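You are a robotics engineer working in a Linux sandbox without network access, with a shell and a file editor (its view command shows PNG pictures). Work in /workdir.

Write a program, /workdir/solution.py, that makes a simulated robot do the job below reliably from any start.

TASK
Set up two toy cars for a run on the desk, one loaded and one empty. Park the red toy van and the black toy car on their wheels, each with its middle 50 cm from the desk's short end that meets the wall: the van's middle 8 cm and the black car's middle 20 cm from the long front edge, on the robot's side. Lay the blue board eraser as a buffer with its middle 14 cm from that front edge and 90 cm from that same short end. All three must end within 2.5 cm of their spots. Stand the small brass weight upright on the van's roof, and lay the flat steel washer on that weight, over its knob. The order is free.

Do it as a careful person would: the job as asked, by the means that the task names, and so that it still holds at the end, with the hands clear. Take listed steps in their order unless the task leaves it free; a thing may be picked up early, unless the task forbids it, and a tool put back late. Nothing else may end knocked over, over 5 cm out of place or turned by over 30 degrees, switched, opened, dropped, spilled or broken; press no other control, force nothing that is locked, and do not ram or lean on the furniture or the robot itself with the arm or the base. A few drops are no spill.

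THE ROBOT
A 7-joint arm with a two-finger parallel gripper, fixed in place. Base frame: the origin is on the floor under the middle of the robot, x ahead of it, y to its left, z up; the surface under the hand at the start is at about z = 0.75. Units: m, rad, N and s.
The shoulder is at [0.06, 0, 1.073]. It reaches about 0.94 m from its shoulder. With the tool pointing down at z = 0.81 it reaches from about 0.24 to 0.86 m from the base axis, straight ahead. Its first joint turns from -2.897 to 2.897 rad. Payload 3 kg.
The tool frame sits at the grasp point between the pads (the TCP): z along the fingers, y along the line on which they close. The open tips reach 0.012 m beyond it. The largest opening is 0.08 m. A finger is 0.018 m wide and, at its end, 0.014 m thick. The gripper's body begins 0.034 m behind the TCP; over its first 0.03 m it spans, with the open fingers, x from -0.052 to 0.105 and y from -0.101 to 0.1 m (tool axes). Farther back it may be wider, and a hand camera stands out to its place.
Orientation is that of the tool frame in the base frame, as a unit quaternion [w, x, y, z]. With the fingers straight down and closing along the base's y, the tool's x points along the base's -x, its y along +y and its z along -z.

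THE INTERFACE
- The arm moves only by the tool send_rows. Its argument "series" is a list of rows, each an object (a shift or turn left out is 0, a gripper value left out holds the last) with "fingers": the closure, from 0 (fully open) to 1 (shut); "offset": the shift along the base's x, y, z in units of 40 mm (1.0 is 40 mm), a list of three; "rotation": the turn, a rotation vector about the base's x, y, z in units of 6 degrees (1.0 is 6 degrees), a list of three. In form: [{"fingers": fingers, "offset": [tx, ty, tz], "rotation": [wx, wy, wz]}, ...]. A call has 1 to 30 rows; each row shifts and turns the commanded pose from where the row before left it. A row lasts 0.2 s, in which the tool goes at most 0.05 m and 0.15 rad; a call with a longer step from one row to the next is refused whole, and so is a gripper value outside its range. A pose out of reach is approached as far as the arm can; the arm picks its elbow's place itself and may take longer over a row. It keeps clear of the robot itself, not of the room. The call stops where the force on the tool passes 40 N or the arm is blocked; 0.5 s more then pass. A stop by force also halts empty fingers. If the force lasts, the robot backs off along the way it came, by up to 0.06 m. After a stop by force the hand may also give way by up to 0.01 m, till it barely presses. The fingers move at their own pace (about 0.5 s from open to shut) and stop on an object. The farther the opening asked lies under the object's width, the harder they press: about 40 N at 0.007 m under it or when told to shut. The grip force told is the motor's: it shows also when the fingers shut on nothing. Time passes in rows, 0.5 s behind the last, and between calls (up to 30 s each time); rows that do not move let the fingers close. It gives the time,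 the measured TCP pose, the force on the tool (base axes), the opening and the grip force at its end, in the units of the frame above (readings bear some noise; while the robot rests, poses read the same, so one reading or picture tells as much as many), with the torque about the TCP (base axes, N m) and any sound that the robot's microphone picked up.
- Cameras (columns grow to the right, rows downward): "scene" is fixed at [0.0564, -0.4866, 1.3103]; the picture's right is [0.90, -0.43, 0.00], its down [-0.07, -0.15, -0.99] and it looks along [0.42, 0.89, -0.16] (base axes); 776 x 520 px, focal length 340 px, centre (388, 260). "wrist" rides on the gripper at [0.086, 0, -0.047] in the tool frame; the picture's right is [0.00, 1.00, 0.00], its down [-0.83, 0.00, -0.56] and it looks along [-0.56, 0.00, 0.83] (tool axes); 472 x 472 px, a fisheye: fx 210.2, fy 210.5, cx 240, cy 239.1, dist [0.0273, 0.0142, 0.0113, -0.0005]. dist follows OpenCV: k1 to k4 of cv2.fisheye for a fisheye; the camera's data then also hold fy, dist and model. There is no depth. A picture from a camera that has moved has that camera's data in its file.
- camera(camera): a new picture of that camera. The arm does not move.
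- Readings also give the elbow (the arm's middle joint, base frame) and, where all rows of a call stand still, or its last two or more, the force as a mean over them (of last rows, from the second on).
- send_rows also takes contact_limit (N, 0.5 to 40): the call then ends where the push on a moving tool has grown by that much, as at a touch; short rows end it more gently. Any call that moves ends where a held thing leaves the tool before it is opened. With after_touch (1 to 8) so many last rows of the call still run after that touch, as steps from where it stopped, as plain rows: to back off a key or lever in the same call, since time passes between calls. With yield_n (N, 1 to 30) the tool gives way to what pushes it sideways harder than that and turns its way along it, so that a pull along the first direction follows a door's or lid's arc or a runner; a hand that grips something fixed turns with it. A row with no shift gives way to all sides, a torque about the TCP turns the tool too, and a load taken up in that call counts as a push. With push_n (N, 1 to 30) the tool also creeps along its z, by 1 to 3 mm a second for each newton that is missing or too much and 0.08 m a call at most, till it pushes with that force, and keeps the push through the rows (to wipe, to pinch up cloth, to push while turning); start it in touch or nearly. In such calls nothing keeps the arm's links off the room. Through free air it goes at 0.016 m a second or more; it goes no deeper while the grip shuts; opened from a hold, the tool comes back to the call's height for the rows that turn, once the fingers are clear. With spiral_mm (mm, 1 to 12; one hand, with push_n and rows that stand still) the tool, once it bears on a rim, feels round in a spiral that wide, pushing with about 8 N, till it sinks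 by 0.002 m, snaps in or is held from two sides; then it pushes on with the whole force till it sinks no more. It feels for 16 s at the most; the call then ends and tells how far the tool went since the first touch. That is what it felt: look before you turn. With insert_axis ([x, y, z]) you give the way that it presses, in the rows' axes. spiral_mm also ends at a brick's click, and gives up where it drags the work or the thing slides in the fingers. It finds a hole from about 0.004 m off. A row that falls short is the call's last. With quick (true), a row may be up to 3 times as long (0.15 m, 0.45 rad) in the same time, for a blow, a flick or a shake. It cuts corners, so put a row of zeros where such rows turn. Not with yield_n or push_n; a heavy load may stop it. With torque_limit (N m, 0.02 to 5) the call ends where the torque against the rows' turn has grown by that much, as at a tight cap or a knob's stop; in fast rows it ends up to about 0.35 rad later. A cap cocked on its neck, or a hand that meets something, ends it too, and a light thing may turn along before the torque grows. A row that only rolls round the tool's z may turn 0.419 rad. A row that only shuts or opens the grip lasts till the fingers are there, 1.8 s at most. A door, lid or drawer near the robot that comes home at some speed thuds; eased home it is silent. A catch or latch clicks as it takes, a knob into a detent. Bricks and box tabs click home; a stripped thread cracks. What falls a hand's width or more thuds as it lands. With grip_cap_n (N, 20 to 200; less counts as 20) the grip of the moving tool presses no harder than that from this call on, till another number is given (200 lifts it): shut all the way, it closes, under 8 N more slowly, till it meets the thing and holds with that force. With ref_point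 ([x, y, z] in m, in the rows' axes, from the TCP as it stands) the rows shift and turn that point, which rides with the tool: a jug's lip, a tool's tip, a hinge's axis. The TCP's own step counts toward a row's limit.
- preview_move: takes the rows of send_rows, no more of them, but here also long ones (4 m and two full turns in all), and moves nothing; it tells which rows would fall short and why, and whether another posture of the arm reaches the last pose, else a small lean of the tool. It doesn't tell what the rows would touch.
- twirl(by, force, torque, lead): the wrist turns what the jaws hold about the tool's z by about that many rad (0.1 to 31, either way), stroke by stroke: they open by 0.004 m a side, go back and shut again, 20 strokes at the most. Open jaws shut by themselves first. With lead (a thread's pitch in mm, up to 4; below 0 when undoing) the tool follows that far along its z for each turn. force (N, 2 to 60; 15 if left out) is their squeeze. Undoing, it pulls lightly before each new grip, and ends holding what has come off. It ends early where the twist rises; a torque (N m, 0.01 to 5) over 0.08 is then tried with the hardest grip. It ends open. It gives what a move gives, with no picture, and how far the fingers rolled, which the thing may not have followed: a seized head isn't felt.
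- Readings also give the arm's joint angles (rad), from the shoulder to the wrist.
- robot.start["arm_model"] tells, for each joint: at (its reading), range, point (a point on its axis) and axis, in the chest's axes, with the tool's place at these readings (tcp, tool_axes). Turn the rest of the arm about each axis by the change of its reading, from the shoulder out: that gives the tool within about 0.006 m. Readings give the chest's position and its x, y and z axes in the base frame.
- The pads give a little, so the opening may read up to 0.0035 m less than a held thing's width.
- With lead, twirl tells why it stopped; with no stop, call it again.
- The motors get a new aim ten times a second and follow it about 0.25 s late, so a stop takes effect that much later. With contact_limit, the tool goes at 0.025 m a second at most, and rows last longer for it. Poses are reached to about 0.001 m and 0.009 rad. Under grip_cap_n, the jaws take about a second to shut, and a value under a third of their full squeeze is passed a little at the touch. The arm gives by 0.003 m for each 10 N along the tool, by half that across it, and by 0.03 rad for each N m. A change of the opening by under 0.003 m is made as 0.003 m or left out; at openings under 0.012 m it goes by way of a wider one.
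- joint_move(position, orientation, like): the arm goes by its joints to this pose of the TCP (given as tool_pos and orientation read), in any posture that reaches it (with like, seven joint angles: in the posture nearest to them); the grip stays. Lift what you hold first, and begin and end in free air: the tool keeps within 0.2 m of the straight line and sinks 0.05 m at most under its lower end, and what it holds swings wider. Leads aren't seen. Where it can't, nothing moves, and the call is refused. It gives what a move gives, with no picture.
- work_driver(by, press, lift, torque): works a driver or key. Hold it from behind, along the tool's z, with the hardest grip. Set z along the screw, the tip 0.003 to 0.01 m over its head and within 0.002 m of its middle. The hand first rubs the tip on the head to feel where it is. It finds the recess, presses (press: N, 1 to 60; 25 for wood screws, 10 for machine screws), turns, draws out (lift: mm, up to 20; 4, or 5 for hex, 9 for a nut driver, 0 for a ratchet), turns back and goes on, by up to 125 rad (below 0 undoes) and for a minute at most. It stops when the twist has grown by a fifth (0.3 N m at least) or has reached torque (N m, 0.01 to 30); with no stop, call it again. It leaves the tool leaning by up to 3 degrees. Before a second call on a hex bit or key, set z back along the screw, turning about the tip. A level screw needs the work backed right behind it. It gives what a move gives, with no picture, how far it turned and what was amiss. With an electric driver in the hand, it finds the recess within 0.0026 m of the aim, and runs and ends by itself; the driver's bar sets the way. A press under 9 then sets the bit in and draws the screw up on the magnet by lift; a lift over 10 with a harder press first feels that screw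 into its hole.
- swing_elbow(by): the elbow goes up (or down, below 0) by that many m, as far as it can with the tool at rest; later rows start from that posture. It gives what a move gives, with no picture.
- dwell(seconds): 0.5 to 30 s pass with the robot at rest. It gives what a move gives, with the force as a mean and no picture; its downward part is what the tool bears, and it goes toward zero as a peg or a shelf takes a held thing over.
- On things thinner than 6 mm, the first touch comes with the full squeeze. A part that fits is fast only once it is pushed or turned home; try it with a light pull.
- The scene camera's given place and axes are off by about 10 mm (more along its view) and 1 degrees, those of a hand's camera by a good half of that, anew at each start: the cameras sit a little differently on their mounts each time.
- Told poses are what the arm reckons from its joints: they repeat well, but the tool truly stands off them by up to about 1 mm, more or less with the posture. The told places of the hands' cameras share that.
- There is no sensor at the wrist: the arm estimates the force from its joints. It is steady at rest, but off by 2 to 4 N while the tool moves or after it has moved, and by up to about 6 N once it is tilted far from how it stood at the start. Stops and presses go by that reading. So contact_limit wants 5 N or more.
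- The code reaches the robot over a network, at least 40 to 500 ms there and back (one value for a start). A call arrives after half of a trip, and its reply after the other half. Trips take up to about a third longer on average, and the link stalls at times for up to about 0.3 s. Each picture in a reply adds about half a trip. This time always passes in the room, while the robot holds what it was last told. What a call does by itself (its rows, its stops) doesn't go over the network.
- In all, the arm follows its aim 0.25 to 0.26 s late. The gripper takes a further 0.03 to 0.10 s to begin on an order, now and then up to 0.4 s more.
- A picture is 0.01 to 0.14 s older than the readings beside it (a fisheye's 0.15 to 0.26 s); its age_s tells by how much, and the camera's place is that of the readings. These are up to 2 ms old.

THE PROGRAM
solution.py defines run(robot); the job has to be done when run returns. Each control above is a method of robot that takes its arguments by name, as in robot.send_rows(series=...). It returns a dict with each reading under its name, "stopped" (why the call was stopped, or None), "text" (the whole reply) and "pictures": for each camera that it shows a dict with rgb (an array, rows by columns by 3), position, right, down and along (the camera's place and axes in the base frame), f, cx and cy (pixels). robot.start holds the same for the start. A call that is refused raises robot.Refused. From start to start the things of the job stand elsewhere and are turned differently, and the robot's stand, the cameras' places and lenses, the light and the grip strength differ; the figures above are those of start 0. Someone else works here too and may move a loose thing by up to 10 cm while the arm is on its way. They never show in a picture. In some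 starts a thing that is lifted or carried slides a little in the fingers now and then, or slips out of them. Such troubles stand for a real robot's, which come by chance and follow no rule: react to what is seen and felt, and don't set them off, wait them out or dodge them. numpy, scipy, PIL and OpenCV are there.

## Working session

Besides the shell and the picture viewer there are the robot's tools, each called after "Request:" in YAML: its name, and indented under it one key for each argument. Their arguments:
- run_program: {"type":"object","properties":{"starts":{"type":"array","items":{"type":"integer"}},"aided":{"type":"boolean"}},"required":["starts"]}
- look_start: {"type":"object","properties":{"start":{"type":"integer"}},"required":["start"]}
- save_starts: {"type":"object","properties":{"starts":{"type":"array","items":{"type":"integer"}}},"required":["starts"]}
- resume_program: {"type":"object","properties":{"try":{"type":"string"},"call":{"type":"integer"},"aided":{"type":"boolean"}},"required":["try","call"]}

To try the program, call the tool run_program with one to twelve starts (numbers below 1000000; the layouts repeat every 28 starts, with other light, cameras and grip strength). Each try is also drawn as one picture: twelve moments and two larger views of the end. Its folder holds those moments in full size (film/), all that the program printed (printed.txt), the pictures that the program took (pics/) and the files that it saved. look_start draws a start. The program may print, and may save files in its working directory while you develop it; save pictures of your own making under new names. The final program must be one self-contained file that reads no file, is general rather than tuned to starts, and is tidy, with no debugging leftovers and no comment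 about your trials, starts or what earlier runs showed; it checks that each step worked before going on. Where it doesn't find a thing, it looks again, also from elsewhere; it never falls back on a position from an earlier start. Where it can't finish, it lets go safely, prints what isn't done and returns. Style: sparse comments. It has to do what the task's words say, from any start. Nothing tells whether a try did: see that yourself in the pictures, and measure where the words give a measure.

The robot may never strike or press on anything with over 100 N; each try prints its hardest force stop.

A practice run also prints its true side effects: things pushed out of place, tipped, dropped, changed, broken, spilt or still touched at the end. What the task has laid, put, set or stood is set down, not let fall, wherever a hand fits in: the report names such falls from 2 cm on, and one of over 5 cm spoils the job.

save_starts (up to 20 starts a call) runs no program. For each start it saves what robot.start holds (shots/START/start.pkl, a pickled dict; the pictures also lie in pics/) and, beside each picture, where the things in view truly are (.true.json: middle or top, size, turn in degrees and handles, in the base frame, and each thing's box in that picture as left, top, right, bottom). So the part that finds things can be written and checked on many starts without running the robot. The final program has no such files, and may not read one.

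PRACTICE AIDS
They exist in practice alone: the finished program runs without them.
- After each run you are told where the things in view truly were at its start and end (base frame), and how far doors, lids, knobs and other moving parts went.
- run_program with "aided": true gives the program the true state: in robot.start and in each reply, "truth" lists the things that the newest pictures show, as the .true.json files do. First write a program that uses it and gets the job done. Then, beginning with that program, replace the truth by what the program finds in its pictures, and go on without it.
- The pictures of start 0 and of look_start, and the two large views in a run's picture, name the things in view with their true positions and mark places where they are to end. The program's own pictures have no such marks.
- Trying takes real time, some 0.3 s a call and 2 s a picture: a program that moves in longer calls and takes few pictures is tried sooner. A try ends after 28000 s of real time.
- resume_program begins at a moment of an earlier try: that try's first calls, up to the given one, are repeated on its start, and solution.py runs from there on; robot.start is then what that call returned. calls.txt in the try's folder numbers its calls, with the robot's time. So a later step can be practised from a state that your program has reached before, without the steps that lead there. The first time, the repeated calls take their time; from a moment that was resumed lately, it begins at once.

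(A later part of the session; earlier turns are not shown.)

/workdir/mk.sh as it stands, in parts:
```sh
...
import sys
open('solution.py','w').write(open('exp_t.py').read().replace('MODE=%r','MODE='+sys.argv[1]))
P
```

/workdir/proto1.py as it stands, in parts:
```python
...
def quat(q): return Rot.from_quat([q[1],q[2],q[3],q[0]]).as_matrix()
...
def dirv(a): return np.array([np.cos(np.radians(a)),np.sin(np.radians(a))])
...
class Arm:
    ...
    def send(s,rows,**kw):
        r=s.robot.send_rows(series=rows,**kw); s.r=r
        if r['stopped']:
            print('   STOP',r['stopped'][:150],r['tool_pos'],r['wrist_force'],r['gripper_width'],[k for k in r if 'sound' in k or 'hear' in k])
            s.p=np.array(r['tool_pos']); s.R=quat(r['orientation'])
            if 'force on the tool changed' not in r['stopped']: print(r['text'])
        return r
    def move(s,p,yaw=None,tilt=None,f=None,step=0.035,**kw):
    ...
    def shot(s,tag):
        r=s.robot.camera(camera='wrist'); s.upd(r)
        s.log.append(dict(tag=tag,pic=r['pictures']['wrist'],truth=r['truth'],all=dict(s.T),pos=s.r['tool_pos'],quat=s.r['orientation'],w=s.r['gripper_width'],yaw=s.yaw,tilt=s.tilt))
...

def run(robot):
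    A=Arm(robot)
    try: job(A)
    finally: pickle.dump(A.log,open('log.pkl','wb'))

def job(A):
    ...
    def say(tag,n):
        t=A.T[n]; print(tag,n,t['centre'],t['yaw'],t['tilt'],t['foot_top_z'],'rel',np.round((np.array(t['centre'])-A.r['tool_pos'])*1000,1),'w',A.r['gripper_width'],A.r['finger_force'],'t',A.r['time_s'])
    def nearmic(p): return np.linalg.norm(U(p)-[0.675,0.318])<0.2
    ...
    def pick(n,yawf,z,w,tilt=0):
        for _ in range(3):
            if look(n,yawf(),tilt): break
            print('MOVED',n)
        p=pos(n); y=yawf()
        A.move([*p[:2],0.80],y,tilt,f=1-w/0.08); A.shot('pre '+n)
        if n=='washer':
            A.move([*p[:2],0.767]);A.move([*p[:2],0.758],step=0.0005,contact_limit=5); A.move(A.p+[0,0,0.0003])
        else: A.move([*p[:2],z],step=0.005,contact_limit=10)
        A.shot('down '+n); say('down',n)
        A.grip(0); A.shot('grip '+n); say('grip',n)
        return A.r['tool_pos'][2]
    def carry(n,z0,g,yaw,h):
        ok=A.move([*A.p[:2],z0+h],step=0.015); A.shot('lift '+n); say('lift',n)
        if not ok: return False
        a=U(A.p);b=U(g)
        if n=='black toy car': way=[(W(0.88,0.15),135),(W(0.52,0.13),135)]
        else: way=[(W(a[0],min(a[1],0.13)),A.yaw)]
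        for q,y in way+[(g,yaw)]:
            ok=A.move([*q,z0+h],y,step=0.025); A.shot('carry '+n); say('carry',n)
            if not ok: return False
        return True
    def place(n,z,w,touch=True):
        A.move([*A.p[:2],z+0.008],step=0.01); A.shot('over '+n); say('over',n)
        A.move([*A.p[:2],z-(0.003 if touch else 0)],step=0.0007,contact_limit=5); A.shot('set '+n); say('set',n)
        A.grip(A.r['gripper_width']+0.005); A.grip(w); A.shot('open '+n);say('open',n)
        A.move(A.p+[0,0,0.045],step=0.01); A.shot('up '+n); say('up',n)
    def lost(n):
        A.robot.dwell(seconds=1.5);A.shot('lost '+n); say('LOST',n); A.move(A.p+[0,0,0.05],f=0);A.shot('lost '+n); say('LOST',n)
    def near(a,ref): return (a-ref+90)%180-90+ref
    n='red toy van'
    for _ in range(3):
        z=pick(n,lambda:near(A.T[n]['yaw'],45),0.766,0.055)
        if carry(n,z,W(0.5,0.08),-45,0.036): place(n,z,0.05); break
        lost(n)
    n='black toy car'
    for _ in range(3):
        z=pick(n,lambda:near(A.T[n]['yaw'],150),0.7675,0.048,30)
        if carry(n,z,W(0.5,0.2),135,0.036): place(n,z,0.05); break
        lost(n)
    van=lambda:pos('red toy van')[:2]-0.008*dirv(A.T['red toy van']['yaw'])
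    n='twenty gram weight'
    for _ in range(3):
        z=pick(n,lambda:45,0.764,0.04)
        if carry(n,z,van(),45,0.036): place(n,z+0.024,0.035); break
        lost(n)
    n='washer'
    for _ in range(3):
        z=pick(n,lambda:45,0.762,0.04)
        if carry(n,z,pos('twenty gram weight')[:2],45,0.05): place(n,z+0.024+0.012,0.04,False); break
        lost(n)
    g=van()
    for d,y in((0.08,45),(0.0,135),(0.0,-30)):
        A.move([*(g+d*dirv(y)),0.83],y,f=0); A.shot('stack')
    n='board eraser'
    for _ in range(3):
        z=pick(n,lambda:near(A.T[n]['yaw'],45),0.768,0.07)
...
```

Request:
resume_program:
  try: "005_start0"
  call: 61
  aided: true

```text
start 0: the program ran to its end; ended at 97 s after 11 calls; force stops 0; side effects: none; picture: runs/007_start0/film.png
truly, at the start (base frame, m): red toy van middle [0.663, 0.165, 0.764], turned 45.0 degrees; oak desk middle [0.787, 0.313, 0.375], turned 45.0 degrees; black toy car middle [0.833, 0.302, 0.762], turned -17.0 degrees; board eraser middle [0.54, 0.136, 0.764], turned 45.0 degrees; twenty gram weight middle [0.575, 0.04, 0.758], turned 24.0 degrees; washer middle [0.719, -0.035, 0.751], turned -76.0 degrees; microphone mute key middle [0.575, 0.44, 0.925], slid to -0.0 (shut 0.0, open 0.002); microphone head middle [0.575, 0.44, 0.87], turned to -0.0 degrees (shut 0.0, open 35.0); portable drive middle [0.742, 0.265, 0.761], turned 124.0 degrees; blue toy car middle [0.685, 0.349, 0.762], turned -56.0 degrees; desk microphone middle [0.575, 0.44, 0.8], turned 45.0 degrees
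truly, at the end (base frame, m): red toy van middle [0.245, 0.436, 0.764], turned -46.0 degrees; oak desk middle [0.787, 0.313, 0.375], turned 45.0 degrees; black toy car middle [0.335, 0.372, 0.762], turned 16.0 degrees; board eraser middle [0.54, 0.136, 0.764], turned 45.0 degrees; twenty gram weight middle [0.575, 0.04, 0.758], turned 24.0 degrees; washer middle [0.719, -0.035, 0.751], turned -76.0 degrees; red van front left wheel middle [0.269, 0.426, 0.756], turned to -558.8 degrees (shut 0.0, open 360.0); kit leaflet middle [0.478, 0.563, 0.751], its own corners [[0.489, 0.473, 0.75], [0.567, 0.543, 0.751], [0.468, 0.653, 0.75], [0.39, 0.583, 0.75]], 100% lying open; desk microphone middle [0.575, 0.44, 0.8], turned 45.0 degrees; microphone head middle [0.575, 0.44, 0.87], turned to -0.0 degrees (shut 0.0, open 35.0); top right desk drawer middle [0.508, 0.373, 0.614], slid to 0.0 (shut 0.0, open 0.4); phone home key middle [0.468, 0.68, 0.761], slid to -0.0 (shut 0.0, open 0.002); blue car rear right wheel middle [0.663, 0.362, 0.756], turned to 2.1 degrees (shut 0.0, open 360.0); pen middle [0.524, 0.711, 0.765], turned 48.0 degrees; top left desk drawer middle [0.201, 0.68, 0.614], slid to 0.0 (shut 0.0, open 0.4); blue toy car middle [0.685, 0.349, 0.762], turned -56.0 degrees
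truly, parts that move: microphone mute key slides from 0 (shut) to 2 (open) mm: -0 at the start, -0 to -0 on the way, -0 at the end; microphone head turns from 0 (shut) to 35 (open) degrees: -0 at the start, -0 to -0 on the way, -0 at the end; stopwatch reset key slides from 0 (shut) to 2 (open) mm: -0 at the start, -0 to -0 on the way, -0 at the end; black car front left wheel turns from 0 (shut) to 360 (open) degrees: 0 at the start, -0.2 to 182.9 on the way, 132.4 at the end; top right desk drawer slides from 0 (shut) to 400 (open) mm: 0 at the start, 0 to 0 on the way, 0 at the end; blue car front right wheel turns from 0 (shut) to 360 (open) degrees: 2.1 at the start, 2.1 to 2.1 on the way, 2.1 at the end; blue car rear right wheel turns from 0 (shut) to 360 (open) degrees: 2.1 at the start, 2.1 to 2.1 on the way, 2.1 at the end; top left desk drawer slides from 0 (shut) to 400 (open) mm: 0 at the start, 0 to 0 on the way, 0 at the end
grip [0.833, 0.303, 0.762] -17.0 0 rel [ 0.  -0.2 -5.7] w 0.0291 18.9 t 85.1
lift [0.833, 0.303, 0.797] -17.0 0 rel [ 0.  -0.3 -6.5] w 0.0291 19.2 t 86.5
carry [0.601, 0.176, 0.797] -45.0 0 rel [ 0.6 -0.4 -6.1] w 0.0291 19.0 t 89.6
   STOP stopped in row 15: the held thing left the tool; the commanded pose is now the measured one [0.3363, 0.413, 0.8036] [-0.2, -0.5, -0.4] 0.027 []
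carry [0.345, 0.374, 0.763] 14.0 6 rel [  8.7 -39.  -40.6] w 0.027 0.0 t 93.1
end [0.335, 0.372, 0.762] 16.0 0 rel [ -1.3 -41.  -41.6] w 0.027 0.0 t 93.1
```

```bash
cd /workdir; python3 - <<'E'
s=open('proto1.py').read()
s=s.replace("""            if 'force on the tool changed' not in r['stopped']: print(r['text'])
""","""        elif np.linalg.norm(s.p-r['tool_pos'])>0.004:
            print('   SHORT',s.p,r['text']); s.p=np.array(r['tool_pos']); s.R=quat(r['orientation'])
""")
s=s.replace("z=pick(n,lambda:45,0.764,0.04)","z=pick(n,lambda:wy(n),0.764,0.034)").replace("z=pick(n,lambda:45,0.762,0.04)","z=pick(n,lambda:wy(n),0.762,0.036)")
s=s.replace("    n='red toy van'\n","""    def wy(n):
        p=pos(n)
        if nearmic(p): d=W(0.675,0.318)-p[:2]; return np.degrees(np.arctan2(d[1],d[0]))
        for m in('washer','twenty gram weight','board eraser'):
            if m!=n and np.linalg.norm(pos(m)-p)<0.06: return 135
        return 45
    n='red toy van'
""")
s=s.replace("""        if n=='black toy car': way=[(W(0.88,0.15),135),(W(0.52,0.13),135)]""","""        if n=='black toy car': way=[(W(0.88,0.14),135),(W(0.52,0.13),135)]
        elif nearmic(A.p) and a[1]>0.2: way=[(A.p[:2]-0.05*dirv(A.yaw),A.yaw),(W(a[0]+0.02,0.13),A.yaw)]""")
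s=s.replace("for _ in range(3):\n        z=pick","for _ in range(1):\n        z=pick")
s=s.replace("A.move([*A.p[:2],z0+h],step=0.015); A.shot('lift '+n); say('lift',n)","A.move([*A.p[:2],z0+h],step=0.015); A.shot('lift '+n)")
s=s.replace("ok=A.move([*q,z0+h],y,step=0.025); A.shot('carry '+n); say('carry',n)\n            if not ok: return False","ok=A.move([*q,z0+h],y,step=0.025)\n            if not ok: return False\n        A.shot('carry '+n); say('carry',n)")
s=s.replace("A.shot('down '+n); say('down',n)","pass").replace("A.shot('set '+n); say('set',n)","A.shot('set '+n)").replace("A.shot('open '+n);say('open',n)","pass")
s=s.replace("def run(robot):","import sys,io\ndef run(robot):").replace("    try: job(A)\n","    o=sys.stdout; sys.stdout=open('out.txt','w')\n    try: job(A)\n").replace("finally: pickle","finally: sys.stdout.close(); sys.stdout=o; pickle")
open('proto2.py','w').write(s); open('solution.py','w').write(s)
E
```

```text
(no output)
```

Request:
run_program:
  starts: [1,2,6,8]
  aided: true

```text
start 1: the program crashed; ended at 198 s after 132 calls; force stops 0; side effects: none; picture: runs/008_start1/film.png
truly, at the start (base frame, m): red toy van middle [0.559, 0.163, 0.764], turned 45.0 degrees; oak desk middle [0.787, 0.384, 0.375], turned 45.0 degrees; black toy car middle [0.827, 0.353, 0.762], turned -17.0 degrees; board eraser middle [0.39, 0.348, 0.764], turned 45.0 degrees; twenty gram weight middle [0.585, 0.378, 0.758], turned -83.0 degrees; washer middle [0.58, 0.106, 0.751], turned -51.0 degrees; microphone mute key middle [0.575, 0.511, 0.925], slid to -0.0 (shut 0.0, open 0.002); kit leaflet middle [0.478, 0.633, 0.751], its own corners [[0.489, 0.543, 0.75], [0.567, 0.614, 0.751], [0.468, 0.724, 0.75], [0.39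, 0.653, 0.75]], 100% lying open
truly, at the end (base frame, m): red toy van middle [0.273, 0.476, 0.764], turned -45.0 degrees; oak desk middle [0.787, 0.384, 0.375], turned 45.0 degrees; black toy car middle [0.369, 0.552, 0.762], turned -45.0 degrees; board eraser middle [0.39, 0.348, 0.764], turned 45.0 degrees; twenty gram weight middle [0.264, 0.481, 0.782], turned -133.0 degrees; washer middle [0.317, 0.428, 0.751], turned -32.0 degrees; red van front right wheel middle [0.282, 0.452, 0.756], turned to -109.0 degrees (shut 0.0, open 360.0); red van rear right wheel middle [0.25, 0.484, 0.756], turned to -109.9 degrees (shut 0.0, open 360.0); black car front right wheel middle [0.378, 0.528, 0.756], turned to -9.4 degrees (shut 0.0, open 360.0); black car rear right wheel middle [0.346, 0.561, 0.756], turned to -9.2 degrees (shut 0.0, open 360.0); kit leaflet middle [0.478, 0.633, 0.751], its own corners [[0.489, 0.543, 0.75], [0.567, 0.614, 0.751], [0.468, 0.724, 0.75], [0.39, 0.653, 0.75]], 100% lying open; microphone head middle [0.575, 0.511, 0.87], turned to -0.0 degrees (shut 0.0, open 35.0); desk microphone middle [0.575, 0.511, 0.8], turned 45.0 degrees; microphone mute key middle [0.575, 0.511, 0.925], slid to -0.0 (shut 0.0, open 0.002); top right desk drawer middle [0.508, 0.444, 0.614], slid to 0.0 (shut 0.0, open 0.4); phone home key middle [0.468, 0.751, 0.761], slid to -0.0 (shut 0.0, open 0.002)
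truly, parts that move: microphone mute key slides from 0 (shut) to 2 (open) mm: -0 at the start, -0 to -0 on the way, -0 at the end; top left desk drawer slides from 0 (shut) to 400 (open) mm: 0 at the start, 0 to 0 on the way, 0 at the end; phone home key slides from 0 (shut) to 2 (open) mm: -0 at the start, -0 to -0 on the way, -0 at the end; microphone head turns from 0 (shut) to 35 (open) degrees: -0 at the start, -0 to -0 on the way, -0 at the end; top right desk drawer slides from 0 (shut) to 400 (open) mm: 0 at the start, 0 to 0 on the way, 0 at the end; blue car rear right wheel turns from 0 (shut) to 360 (open) degrees: 2.1 at the start, 2.1 to 2.1 on the way, 2.1 at the end; red van front left wheel turns from 0 (shut) to 360 (open) degrees: 0 at the start, -2.1 to 0 on the way, -2.1 at the end; red van rear left wheel turns from 0 (shut) to 360 (open) degrees: 0 at the start, -1.3 to 0 on the way, -1.3 at the end
Traceback (most recent call last):
  File "solution.py", line 54, in run
    try: job(A)
         ~~~^^^
  File "solution.py", line 142, in job
    A.move([*(g+d*dirv(y)),0.83],y,f=0); A.shot('stack')
    ~~~~~~^^^^^^^^^^^^^^^^^^^^^^^^^^^^^
  File "solution.py", line 36, in move
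    r=s.send(rows,**kw)
  File "solution.py", line 17, in send
    r=s.robot.send_rows(series=rows,**kw); s.r=r
Refused: row 1 steps farther than a row can; nothing moved

start 2: the program ran to its end; ended at 222 s after 166 calls; force stops 1, the hardest at 73 N; side effects: none; picture: runs/008_start2/film.png
truly, at the start (base frame, m): red toy van middle [0.623, 0.189, 0.764], turned 45.0 degrees; oak desk middle [0.752, 0.349, 0.375], turned 45.0 degrees; black toy car middle [0.819, 0.318, 0.762], turned -17.0 degrees; board eraser middle [0.444, 0.28, 0.764], turned 45.0 degrees; twenty gram weight middle [0.663, 0.1, 0.758], turned -132.0 degrees; washer middle [0.518, 0.285, 0.751], turned 110.0 degrees; microphone mute key middle [0.54, 0.476, 0.925], slid to -0.0 (shut 0.0, open 0.002); microphone head middle [0.54, 0.476, 0.87], turned to -0.0 degrees (shut 0.0, open 35.0); desk microphone middle [0.54, 0.476, 0.8], turned 45.0 degrees; kit leaflet middle [0.443, 0.598, 0.751], its own corners [[0.453, 0.508, 0.75], [0.531, 0.578, 0.751], [0.432, 0.688, 0.75], [0.354, 0.618, 0.75]], 100% lying open; blue toy car middle [0.649, 0.384, 0.762], turned -56.0 degrees; white bottle cap middle [0.654, 0.513, 0.76], turned 45.0 degrees; microphone cord middle [0.617, 0.61, 0.781]; top right desk drawer middle [0.472, 0.408, 0.614], slid to 0.0 (shut 0.0, open 0.4); phone home key middle [0.433, 0.716, 0.761], slid to -0.0 (shut 0.0, open 0.002); portable drive middle [0.707, 0.3, 0.761], turned 124.0 degrees
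truly, at the end (base frame, m): red toy van middle [0.249, 0.434, 0.764], turned -45.0 degrees; oak desk middle [0.752, 0.349, 0.375], turned 45.0 degrees; black toy car middle [0.333, 0.517, 0.762], turned -45.0 degrees; board eraser middle [0.569, 0.188, 0.764], turned 73.0 degrees; twenty gram weight middle [0.242, 0.437, 0.782], turned -131.0 degrees; washer middle [0.552, 0.343, 0.751], turned 105.0 degrees; black car front right wheel middle [0.343, 0.494, 0.756], turned to -6.7 degrees (shut 0.0, open 360.0); microphone head middle [0.54, 0.476, 0.87], turned to -0.0 degrees (shut 0.0, open 35.0); kit leaflet middle [0.443, 0.598, 0.751], its own corners [[0.453, 0.508, 0.75], [0.531, 0.578, 0.751], [0.432, 0.688, 0.75], [0.354, 0.618, 0.75]], 100% lying open; desk microphone middle [0.54, 0.476, 0.8], turned 45.0 degrees; top right desk drawer middle [0.472, 0.408, 0.614], slid to 0.0 (shut 0.0, open 0.4); pen middle [0.489, 0.746, 0.765], turned 48.0 degrees; open bead bag middle [0.3, 0.818, 0.759]; blue car rear right wheel middle [0.628, 0.397, 0.756], turned to 2.1 degrees (shut 0.0, open 360.0); microphone cord middle [0.617, 0.61, 0.781]; mobile phone middle [0.48, 0.762, 0.755], turned 45.0 degrees
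truly, parts that move: microphone mute key slides from 0 (shut) to 2 (open) mm: -0 at the start, -0 to -0 on the way, -0 at the end; microphone head turns from 0 (shut) to 35 (open) degrees: -0 at the start, -0 to -0 on the way, -0 at the end; top right desk drawer slides from 0 (shut) to 400 (open) mm: 0 at the start, 0 to 0 on the way, 0 at the end; phone home key slides from 0 (shut) to 2 (open) mm: -0 at the start, -0 to -0 on the way, -0 at the end; top left desk drawer slides from 0 (shut) to 400 (open) mm: 0 at the start, 0 to 0 on the way, 0 at the end; blue car rear right wheel turns from 0 (shut) to 360 (open) degrees: 2.1 at the start, 2.1 to 2.1 on the way, 2.1 at the end; red van rear left wheel turns from 0 (shut) to 360 (open) degrees: 0 at the start, -9.3 to 0 on the way, -9.3 at the end; red van front left wheel turns from 0 (shut) to 360 (open) degrees: 0 at the start, -8.2 to 0 on the way, -8.2 at the end

start 6: the program crashed; ended at 197 s after 131 calls; force stops 0; side effects: none; picture: runs/008_start6/film.png
truly, at the start (base frame, m): red toy van middle [0.633, 0.19, 0.764], turned 45.0 degrees; oak desk middle [0.752, 0.349, 0.375], turned 45.0 degrees; black toy car middle [0.792, 0.318, 0.762], turned -17.0 degrees; board eraser middle [0.344, 0.373, 0.764], turned 45.0 degrees; twenty gram weight middle [0.479, 0.251, 0.758], turned -103.0 degrees; washer middle [0.509, 0.087, 0.751], turned -126.0 degrees
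truly, at the end (base frame, m): red toy van middle [0.248, 0.43, 0.764], turned -45.0 degrees; oak desk middle [0.752, 0.349, 0.375], turned 45.0 degrees; black toy car middle [0.401, 0.491, 0.762], turned -76.0 degrees; board eraser middle [0.344, 0.373, 0.764], turned 45.0 degrees; twenty gram weight middle [0.242, 0.434, 0.782], turned -103.0 degrees; washer middle [0.241, 0.434, 0.785], turned -125.0 degrees; red van rear right wheel middle [0.225, 0.438, 0.756], turned to -4.2 degrees (shut 0.0, open 360.0); black car front right wheel middle [0.397, 0.466, 0.756], turned to 1133.4 degrees (shut 0.0, open 360.0); black car rear right wheel middle [0.386, 0.511, 0.756], turned to 23.5 degrees (shut 0.0, open 360.0); kit leaflet middle [0.443, 0.598, 0.751], its own corners [[0.453, 0.508, 0.75], [0.531, 0.578, 0.751], [0.432, 0.688, 0.75], [0.354, 0.618, 0.75]], 100% lying open; microphone head middle [0.54, 0.476, 0.87], turned to -0.0 degrees (shut 0.0, open 35.0); desk microphone middle [0.54, 0.476, 0.8], turned 45.0 degrees; top right desk drawer middle [0.472, 0.408, 0.614], slid to 0.0 (shut 0.0, open 0.4); top left desk drawer middle [0.166, 0.715, 0.614], slid to 0.0 (shut 0.0, open 0.4); open bead bag middle [0.3, 0.818, 0.759]; pen middle [0.489, 0.746, 0.765], turned 48.0 degrees
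truly, parts that move: top left desk drawer slides from 0 (shut) to 400 (open) mm: 0 at the start, 0 to 0 on the way, 0 at the end; phone home key slides from 0 (shut) to 2 (open) mm: -0 at the start, -0 to -0 on the way, -0 at the end; microphone head turns from 0 (shut) to 35 (open) degrees: -0 at the start, -0 to -0 on the way, -0 at the end; top right desk drawer slides from 0 (shut) to 400 (open) mm: 0 at the start, 0 to 0 on the way, 0 at the end; blue car rear right wheel turns from 0 (shut) to 360 (open) degrees: 2.1 at the start, 2.1 to 2.1 on the way, 2.1 at the end; red van rear left wheel turns from 0 (shut) to 360 (open) degrees: 0 at the start, 0 to 0.1 on the way, 0.1 at the end; blue car front right wheel turns from 0 (shut) to 360 (open) degrees: 2.1 at the start, 2.1 to 2.1 on the way, 2.1 at the end; red van front left wheel turns from 0 (shut) to 360 (open) degrees: 0 at the start, -0.1 to 0 on the way, -0.1 at the end
Traceback (most recent call last):
  File "solution.py", line 54, in run
    try: job(A)
         ~~~^^^
  File "solution.py", line 145, in job
    z=pick(n,lambda:near(A.T[n]['yaw'],45),0.768,0.07)
  File "solution.py", line 83, in pick
    if look(n,yawf(),tilt): break
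       ~~~~^^^^^^^^^^^^^^^
  File "solution.py", line 76, in look
    if first: A.fly(q,y,t,f=0)
              ~~~~~^^^^^^^^^^^
  File "solution.py", line 48, in fly
    s.move([*s.p[:2],max(z,s.p[2])]); s.move([*p[:2],max(z,p[2])],yaw,tilt,f=f); s.move(p)
                                      ~~~~~~^^^^^^^^^^^^^^^^^^^^^^^^^^^^^^^^^^^
  File "solution.py", line 36, in move
    r=s.send(rows,**kw)
  File "solution.py", line 17, in send
    r=s.robot.send_rows(series=rows,**kw); s.r=r
Refused: row 1 steps farther than a row can; nothing moved

start 8: the program ran to its end; ended at 214 s after 163 calls; force stops 0; side effects: none; picture: runs/008_start8/film.png
truly, at the start (base frame, m): red toy van middle [0.513, 0.179, 0.764], turned 45.0 degrees; oak desk middle [0.717, 0.384, 0.375], turned 45.0 degrees; black toy car middle [0.757, 0.353, 0.762], turned -17.0 degrees; board eraser middle [0.307, 0.443, 0.764], turned 45.0 degrees; twenty gram weight middle [0.606, 0.1, 0.758], turned 114.0 degrees; washer middle [0.626, 0.077, 0.751], turned -137.0 degrees; microphone mute key middle [0.504, 0.511, 0.925], slid to -0.0 (shut 0.0, open 0.002); microphone head middle [0.504, 0.511, 0.87], turned to -0.0 degrees (shut 0.0, open 35.0); desk microphone middle [0.504, 0.511, 0.8], turned 45.0 degrees; blue toy car middle [0.614, 0.42, 0.762], turned -56.0 degrees; portable drive middle [0.671, 0.335, 0.761], turned 124.0 degrees
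truly, at the end (base frame, m): red toy van middle [0.212, 0.469, 0.764], turned -45.0 degrees; oak desk middle [0.717, 0.384, 0.375], turned 45.0 degrees; black toy car middle [0.299, 0.553, 0.762], turned -46.0 degrees; board eraser middle [0.538, 0.224, 0.764], turned 44.0 degrees; washer middle [0.532, 0.161, 0.761], turned -118.0 degrees; black car front right wheel middle [0.308, 0.529, 0.756], turned to -0.2 degrees (shut 0.0, open 360.0); microphone head middle [0.504, 0.511, 0.87], turned to -0.0 degrees (shut 0.0, open 35.0); kit leaflet middle [0.407, 0.633, 0.751], its own corners [[0.418, 0.543, 0.75], [0.496, 0.614, 0.751], [0.397, 0.724, 0.75], [0.319, 0.653, 0.75]], 100% lying open; desk microphone middle [0.504, 0.511, 0.8], turned 45.0 degrees; top right desk drawer middle [0.437, 0.444, 0.614], slid to 0.0 (shut 0.0, open 0.4); pen middle [0.453, 0.781, 0.765], turned 48.0 degrees; open bead bag middle [0.265, 0.853, 0.759]; microphone cord middle [0.582, 0.645, 0.781]; mobile phone middle [0.444, 0.798, 0.755], turned 45.0 degrees; blue toy car middle [0.614, 0.42, 0.762], turned -56.0 degrees; top left desk drawer middle [0.13, 0.751, 0.614], slid to 0.0 (shut 0.0, open 0.4)
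truly, parts that move: microphone mute key slides from 0 (shut) to 2 (open) mm: -0 at the start, -0 to -0 on the way, -0 at the end; microphone head turns from 0 (shut) to 35 (open) degrees: -0 at the start, -0 to -0 on the way, -0 at the end; top left desk drawer slides from 0 (shut) to 400 (open) mm: 0 at the start, 0 to 0 on the way, 0 at the end; phone home key slides from 0 (shut) to 2 (open) mm: -0 at the start, -0 to -0 on the way, -0 at the end; top right desk drawer slides from 0 (shut) to 400 (open) mm: 0 at the start, 0 to 0 on the way, 0 at the end; blue car rear right wheel turns from 0 (shut) to 360 (open) degrees: 2.1 at the start, 2.1 to 2.1 on the way, 2.1 at the end; red van front left wheel turns from 0 (shut) to 360 (open) degrees: 0 at the start, -10.3 to 0 on the way, -10.3 at the end; red van rear left wheel turns from 0 (shut) to 360 (open) degrees: 0 at the start, -8.9 to 0 on the way, -8.9 at the end
```

```bash
cd /workdir; for s in 1 2 6 8; do echo "=== $s"; grep -E "STOP|SHORT|MOVED|LOST|^up|washer|weight" runs/008_start$s/out.txt | grep -v -E "force on the tool changed|^look|^end" | sed 's/twenty gram //; s/stopped in row//; s/; the commanded pose is now the measured one//' | cut -c1-150; done
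```

```text
=== 1
up red toy van [0.28, 0.468, 0.764] -45.0 0 [0.753, 0.774] rel [ -2.    1.2 -46.9] w 0.0496 0.1 t 77.0
up black toy car [0.369, 0.552, 0.762] -45.0 0 [0.753, 0.77] rel [ -0.5   1.9 -50.9] w 0.0499 0.1 t 118.7
grip weight [0.585, 0.378, 0.758] -83.0 0 [0.75, 0.767] rel [-0.3  0.  -6. ] w 0.0145 22.9 t 132.9
carry weight [0.274, 0.474, 0.795] -133.0 0 [0.786, 0.803] rel [-0.3 -0.1 -5.2] w 0.0145 22.9 t 141.5
over weight [0.274, 0.474, 0.79] -133.0 0 [0.782, 0.799] rel [-0.5 -0.1 -5.6] w 0.0145 22.4 t 143.0
up weight [0.273, 0.474, 0.782] -132.0 6 [0.772, 0.791] rel [ -0.8   0.2 -50. ] w 0.0345 0.0 t 152.6
grip washer [0.58, 0.106, 0.751] -51.0 0 [0.75, 0.753] rel [ -0.7  -0.1 -11.6] w 0.0229 22.8 t 174.8
   SHORT [0.273  0.474  0.8126] time_s: 183.2
carry washer [0.283, 0.46, 0.801] -51.0 0 [0.8, 0.803] rel [ -1.6  -0.2 -11.7] w 0.0226 23.3 t 183.2
over washer [0.283, 0.459, 0.795] -51.0 0 [0.794, 0.796] rel [ -1.3  -0.9 -11.2] w 0.0226 23.6 t 184.7
up washer [0.317, 0.428, 0.751] -32.0 0 [0.75, 0.752] rel [ 32.1 -31.5 -96.4] w 0.0397 0.1 t 193.5
   SHORT [0.32391169 0.5382254  0.83      ] time_s: 195.3
   SHORT [0.26734315 0.48165685 0.83      ] time_s: 196.9
=== 2
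up red toy van [0.249, 0.433, 0.764] -45.0 0 [0.753, 0.774] rel [ -1.5   1.6 -45.9] w 0.0497 0.0 t 69.2
up black toy car [0.333, 0.517, 0.762] -45.0 0 [0.753, 0.77] rel [ -1.5   1.  -49.8] w 0.0499 0.1 t 106.6
grip weight [0.664, 0.099, 0.758] -131.0 0 [0.75, 0.767] rel [ 0.4  0.2 -5.7] w 0.0144 32.5 t 123.2
carry weight [0.243, 0.437, 0.794] -131.0 0 [0.786, 0.802] rel [-0.2 -0.3 -5.4] w 0.0144 32.7 t 131.0
over weight [0.243, 0.437, 0.79] -131.0 0 [0.782, 0.798] rel [-0.3 -0.3 -5.3] w 0.0144 33.1 t 132.2
up weight [0.242, 0.437, 0.782] -131.0 6 [0.772, 0.791] rel [ -0.9  -0.3 -49.6] w 0.0354 0.0 t 140.7
   STOP  2: the force on the tool passed its limit at 73 N (the readings are from after the stop) [0.5185, 0.2859, 0.7897] [0.6, 0.6, 0.7] 0.0361 []
grip washer [0.518, 0.285, 0.751] 110.0 0 [0.75, 0.752] rel [ -0.3  -0.6 -38.8] w 0.0 24.6 t 154.1
carry washer [0.518, 0.285, 0.751] 110.0 0 [0.75, 0.752] rel [ 276.5 -151.2  -89.4] w 0.0 24.9 t 160.6
over washer [0.518, 0.285, 0.751] 110.0 0 [0.75, 0.752] rel [ 276.8 -151.2  -83.4] w 0.0 24.9 t 161.7
up washer [0.518, 0.285, 0.751] 110.0 0 [0.75, 0.752] rel [ 276.5 -150.8 -119.1] w 0.04 0.0 t 169.6
   SHORT [0.29991169 0.4962254  0.83      ] time_s: 170.8
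up board eraser [0.569, 0.188, 0.764] 73.0 0 [0.75, 0.778] rel [ -5.   -2.2 -49.3] w 0.0647 0.1 t 211.1
=== 6
   SHORT [0.69012816 0.28005709 0.975     ] time_s: 29.5
up red toy van [0.248, 0.429, 0.764] -45.0 0 [0.753, 0.774] rel [ -0.3  -0.2 -48.7] w 0.0496 0.1 t 76.8
   STOP  4: the held thing left the tool [0.3351, 0.515, 0.8042] [-0.6, 0.5, -0.4] 0.0 []
LOST black toy car [0.401, 0.491, 0.762] -76.0 0 [0.753, 0.77] rel [ 65.9 -24.  -42.2] w 0.0 18.9 t 106.5
LOST black toy car [0.401, 0.491, 0.762] -76.0 0 [0.753, 0.77] rel [ 65.8 -24.3 -91.8] w 0.0799 0.0 t 110.3
grip weight [0.479, 0.251, 0.758] -103.0 0 [0.75, 0.767] rel [ 0.2 -0.1 -5.9] w 0.0148 24.3 t 127.4
carry weight [0.243, 0.434, 0.794] -103.0 1 [0.786, 0.803] rel [ 0.6 -0.1 -5.7] w 0.0148 23.9 t 134.0
over weight [0.243, 0.434, 0.79] -103.0 1 [0.782, 0.799] rel [ 0.4 -0.2 -5.8] w 0.0148 24.4 t 135.4
up weight [0.242, 0.434, 0.782] -103.0 6 [0.772, 0.791] rel [ -0.4   0.  -49.9] w 0.0348 0.0 t 145.4
grip washer [0.509, 0.087, 0.751] -126.0 17 [0.746, 0.756] rel [  1.4   0.4 -11.4] w 0.0226 23.6 t 166.5
carry washer [0.243, 0.435, 0.801] -126.0 17 [0.796, 0.806] rel [  1.1   0.5 -11.7] w 0.0226 23.8 t 174.5
over washer [0.242, 0.435, 0.795] -126.0 17 [0.789, 0.8] rel [  0.4   1.2 -11.3] w 0.0226 24.2 t 175.9
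up washer [0.241, 0.434, 0.785] -125.0 7 [0.782, 0.788] rel [ -0.5   0.4 -61.9] w 0.0396 0.1 t 184.4
   SHORT [0.29891169 0.4922254  0.83      ] time_s: 186.0
   SHORT [0.24234315 0.43565685 0.96      ] time_s: 196.7
=== 8
up red toy van [0.212, 0.469, 0.764] -45.0 0 [0.753, 0.774] rel [ -2.1  -0.2 -47.1] w 0.0496 0.0 t 68.0
up black toy car [0.299, 0.553, 0.762] -46.0 0 [0.753, 0.77] rel [  1.4   0.9 -51.4] w 0.0498 0.0 t 104.1
grip weight [0.606, 0.099, 0.758] 114.0 0 [0.75, 0.767] rel [-0.6  0.1 -6.3] w 0.0146 24.4 t 120.6
   STOP  14: the held thing left the tool [0.3541, 0.3343, 0.8006] [1.7, 2.1, 0.3] 0.0 []
LOST weight [0.383, 0.304, 0.758] 60.0 0 [0.75, 0.767] rel [ 28.9 -30.3 -42.6] w 0.0 19.7 t 126.3
LOST weight [0.383, 0.304, 0.758] 60.0 0 [0.75, 0.767] rel [ 29.1 -30.1 -92.3] w 0.0797 0.0 t 129.6
grip washer [0.626, 0.077, 0.751] -137.0 0 [0.75, 0.753] rel [  0.7  -0.2 -11.7] w 0.0227 24.9 t 147.5
carry washer [0.384, 0.303, 0.801] -137.0 0 [0.8, 0.803] rel [  0.5  -0.4 -11.9] w 0.0227 24.6 t 153.8
over washer [0.384, 0.303, 0.795] -137.0 0 [0.794, 0.796] rel [  0.7  -0.6 -11.6] w 0.0227 25.3 t 154.8
up washer [0.384, 0.304, 0.762] -137.0 2 [0.76, 0.763] rel [  1.4   0.4 -80.9] w 0.0398 0.2 t 162.4
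up board eraser [0.538, 0.224, 0.764] 44.0 0 [0.75, 0.778] rel [  0.   -0.2 -55.4] w 0.0648 0.0 t 204.4
```

```bash
cd /workdir; grep -A14 SHORT runs/008_start1/out.txt | grep -v -E "chest|ft_t|orient|wrist_f|gripper_w|finger_f" | head -8 | cut -c1-300;  grep -A14 SHORT runs/008_start6/out.txt | grep -v -E "chest|ft_t|orient|wrist_f|gripper_w|finger_f" | head -18 | cut -c1-300; python3 - <<'E'
import pickle,cv2,numpy as np
ims=[]
def cr(im,x,y,h): return cv2.resize(im[y-h:y+h,x-h:x+h,::-1],(360,360),interpolation=cv2.INTER_CUBIC)
L=pickle.load(open('runs/008_start6/log.pkl','rb'))
for e in L:
    t=e['tag']
    if t in('grip twenty gram weight','over twenty gram weight','set twenty gram weight','grip washer','over washer','set washer'): ims.append(cr(e['pic']['rgb'],240,315,55))
    if t in('up twenty gram weight','up washer','pre washer'): ims.append(cr(e['pic']['rgb'],240,255,60))
    if t=='stack':
        b=[x for x in e['truth'] if x['name']=='red toy van'][0]['box']; ims.append(cr(e['pic']['rgb'],(b[0]+b[2])//2,(b[1]+b[3])//2,70))
cv2.imwrite('tmp/w.png',np.vstack([np.hstack(ims[i*4:i*4+4]) for i in range(3)]))
E
```

```text
   SHORT [0.273  0.474  0.8126] time_s: 183.2
tool_pos: [0.2846, 0.4602, 0.8127]
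joint angles: [2.857, -1.707, -1.648, 2.231, -1.73, 1.595, 1.168]
elbow: [0.3829, -0.008, 1.024]
out of reach, approached as far as the arm can: row 20 (row 20: joint 1, 2 at its end (1 is at the shoulder); short by 0.018 m and 0.0 rad)
joints allow a turn about the tool's z of: [0.873, -4.712]
carry washer [0.283, 0.46, 0.801] -51.0 0 [0.8, 0.803] rel [ -1.6  -0.2 -11.7] w 0.0226 23.3 t 183.2
over washer [0.283, 0.459, 0.795] -51.0 0 [0.794, 0.796] rel [ -1.3  -0.9 -11.2] w 0.0226 23.6 t 184.7
   SHORT [0.69012816 0.28005709 0.975     ] time_s: 29.5
tool_pos: [0.6915, 0.2837, 0.976]
joint angles: [0.063, 0.574, 0.445, 1.557, -0.267, 1.073, -0.211]
elbow: [0.2919, 0.0501, 1.2979]
joints allow a turn about the tool's z of: [2.443, -3.665]
look red toy van [0.633, 0.19, 0.764] 45.0 0 [0.753, 0.774] rel [-15.3 -12.7 -45.8] w 0.0799 0.0 t 52.7
grip red toy van [0.635, 0.188, 0.764] 45.0 0 [0.753, 0.774] rel [ 0.9 -0.3 -1.8] w 0.0289 24.1 t 58.3
carry red toy van [0.248, 0.429, 0.797] -45.0 1 [0.786, 0.807] rel [ 0.  0. -4.] w 0.0285 24.1 t 66.5
--
   SHORT [0.29891169 0.4922254  0.83      ] time_s: 186.0
tool_pos: [0.2645, 0.4555, 0.8399]
joint angles: [2.857, -1.723, -1.588, 2.283, -1.702, 1.656, 1.21]
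elbow: [0.3829, -0.0081, 1.0242]
out of reach, approached as far as the arm can: row 2 (row 2: joint 1, 2 at its end (1 is at the shoulder); short by 0.023 m and 0.0 rad)
joints allow a turn about the tool's z of: [0.698, -4.712]
   SHORT [0.24234315 0.43565685 0.96      ] time_s: 196.7
tool_pos: [0.2469, 0.4357, 0.864]
joint angles: [2.813, -1.724, -1.539, 2.368, -1.658, 1.695, 2.075]Traceback (most recent call last):
  File "<stdin>", line 10, in <module>
KeyError: 'box'
```

View /workdir/tmp/w.png

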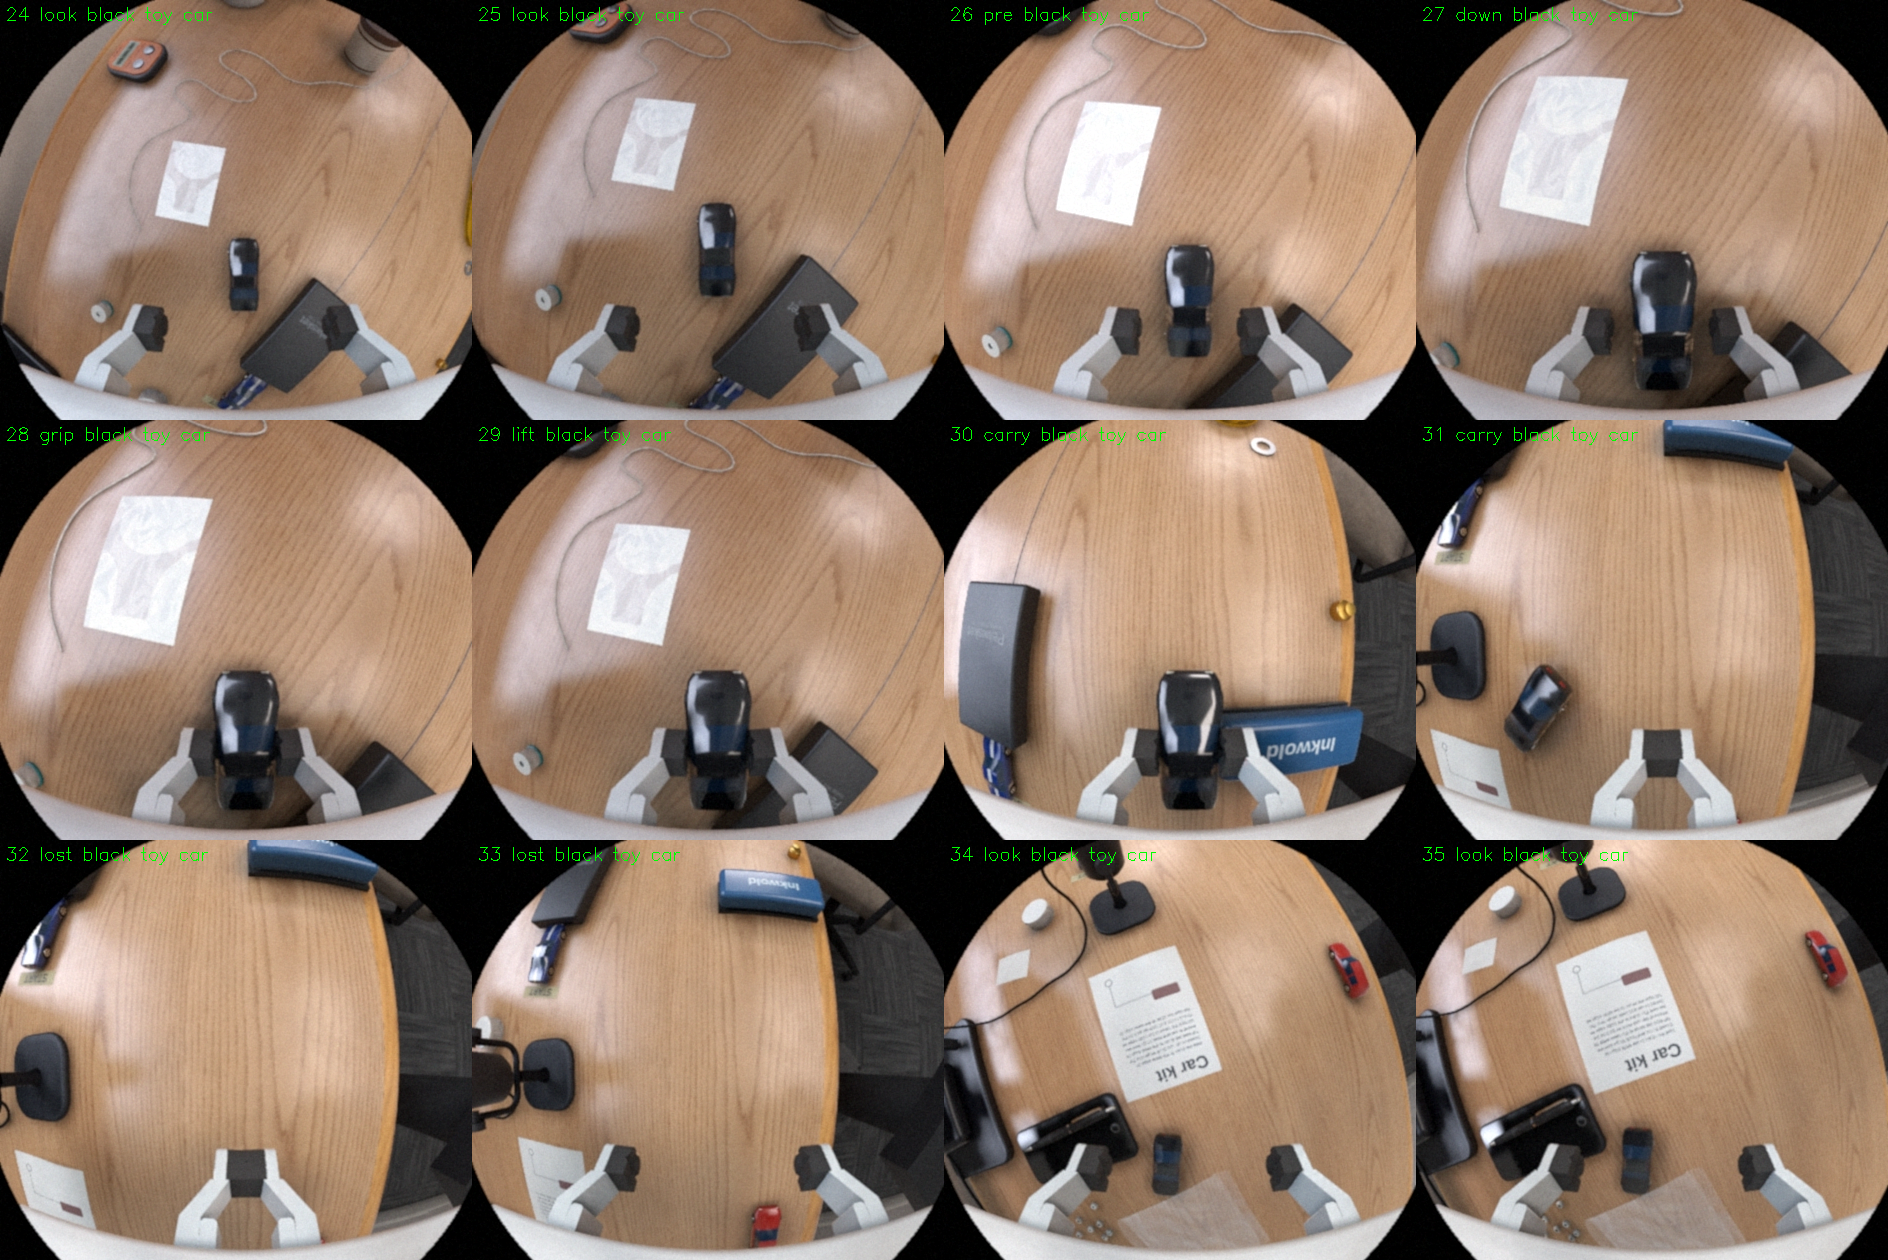

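```bash
cd /workdir; cat > dev.py <<'E'
import pickle,cv2,numpy as np,glob
def load(r): return pickle.load(open(glob.glob(f'runs/{r}*/log.pkl')[0],'rb'))
def proj(p,X):
    d=(np.asarray(X,float)-p['position'])@np.array([p['right'],p['down'],p['along']]).T
    r=np.hypot(d[...,0],d[...,1]);t=np.arctan2(r,d[...,2]);k=p['dist'];t2=t*t
    s=t*(1+t2*(k[0]+t2*(k[1]+t2*(k[2]+t2*k[3]))))/np.maximum(r,1e-9)
    return np.stack([p['cx']+p['f']*s*d[...,0],p['cy']+p['fy']*s*d[...,1]],-1)
def crop(im,c,h,n=300): return cv2.resize(cv2.getRectSubPix(np.ascontiguousarray(im[:,:,::-1]),(2*h,2*h),(float(c[0]),float(c[1]))),(n,n),interpolation=cv2.INTER_CUBIC)
def sheet(ims,k,f='tmp/w.png'):
    ims=list(ims)
    while len(ims)%k: ims.append(np.zeros_like(ims[0]))
    cv2.imwrite(f,np.vstack([np.hstack(ims[i:i+k]) for i in range(0,len(ims),k)]))
E
python3 - <<'E'
from dev import *
ims=[]
for e in load('008_start6'):
    t=e['tag']
    if t in('grip twenty gram weight','over twenty gram weight','set twenty gram weight','up twenty gram weight','over washer','set washer','up washer','stack'):
        ims.append(crop(e['pic']['rgb'],proj(e['pic'],e['all']['twenty gram weight']['centre']),50))
    if t in('grip washer','pre washer'): ims.append(crop(e['pic']['rgb'],proj(e['pic'],e['all']['washer']['centre']),50))
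sheet(ims,4)
E
```

```text
(no output)
```

View /workdir/tmp/w.png

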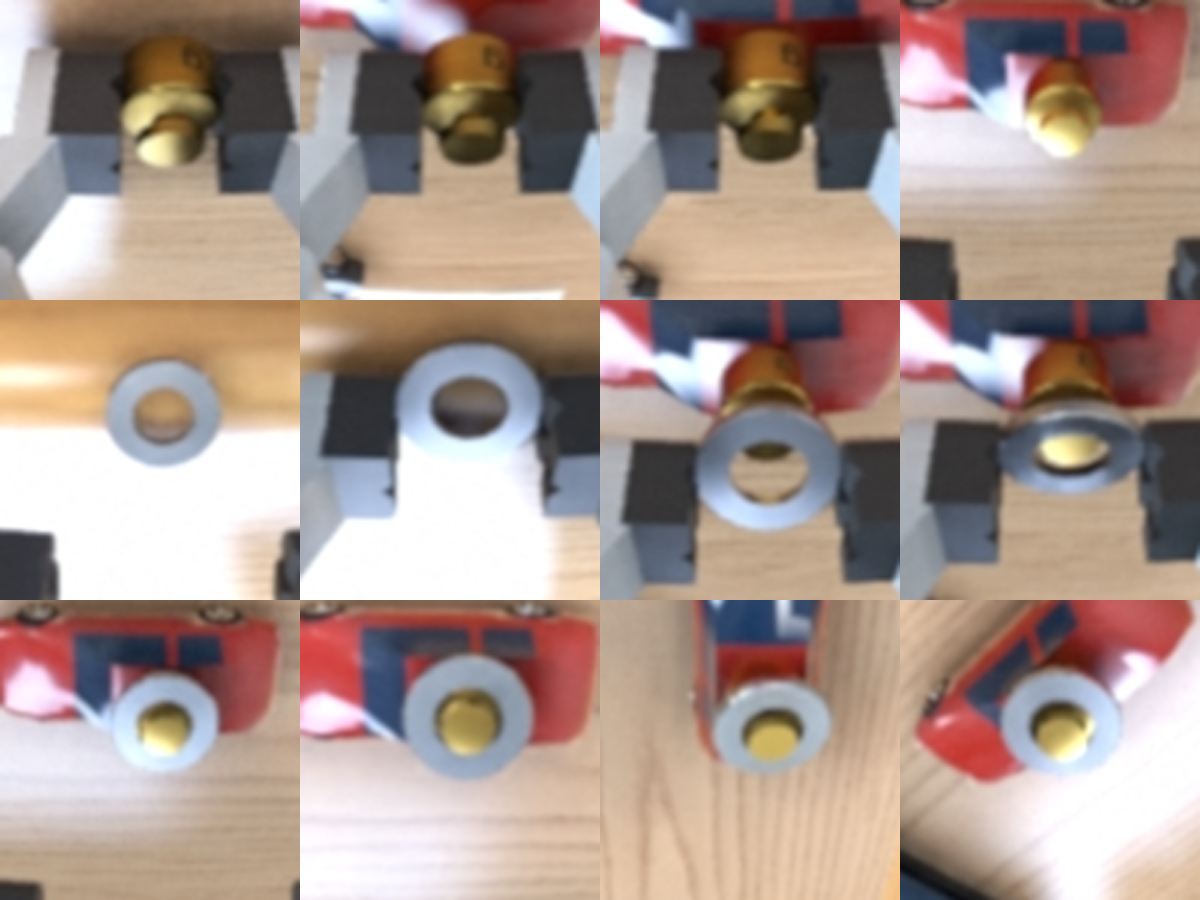

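```bash
cd /workdir; cat >> dev.py <<'E'
def deskframe(e):
    D=e['all']['oak desk']; a=np.radians(D['yaw']);v=np.array([np.cos(a),np.sin(a)]);u=np.array([np.sin(a),-np.cos(a)])
    return np.array(D['centre'][:2])-v*D['size'][0]/2-u*D['size'][1]/2,u,v
E
python3 - <<'E'
from dev import *
ims=[]
acc=[]
for r in ['008_start1','008_start2','008_start6','008_start8']:
  L=load(r); c,u,v=deskframe(L[0])
  U,V=np.meshgrid(np.arange(-0.05,1.45,0.0016),np.arange(0.65,-0.05,-0.0016))
  X=np.dstack([c[0]+U*u[0]+V*v[0],c[1]+U*u[1]+V*v[1],U*0+0.75])
  st=[]
  for e in L:
    if e['tag']=='survey':
        p=e['pic'];q=proj(p,X).astype(np.float32)
        o=cv2.remap(p['rgb'],q[...,0],q[...,1],cv2.INTER_LINEAR).astype(np.float32)
        d=X-p['position']; ok=(np.hypot(q[...,0]-240,q[...,1]-239)<232)&((q[...,1]<298)|((abs(q[...,0]-243)<65)&(q[...,1]<390)))&(np.hypot(d[...,0],d[...,1])<0.5)
        o[~ok]=np.nan; st.append(o)
  ims.append(np.nan_to_num(np.nanmedian(st,0))[:,:,::-1].astype(np.uint8))
sheet(ims,2)
E
```

```text
<stdin>:15: RuntimeWarning: All-NaN slice encountered
```

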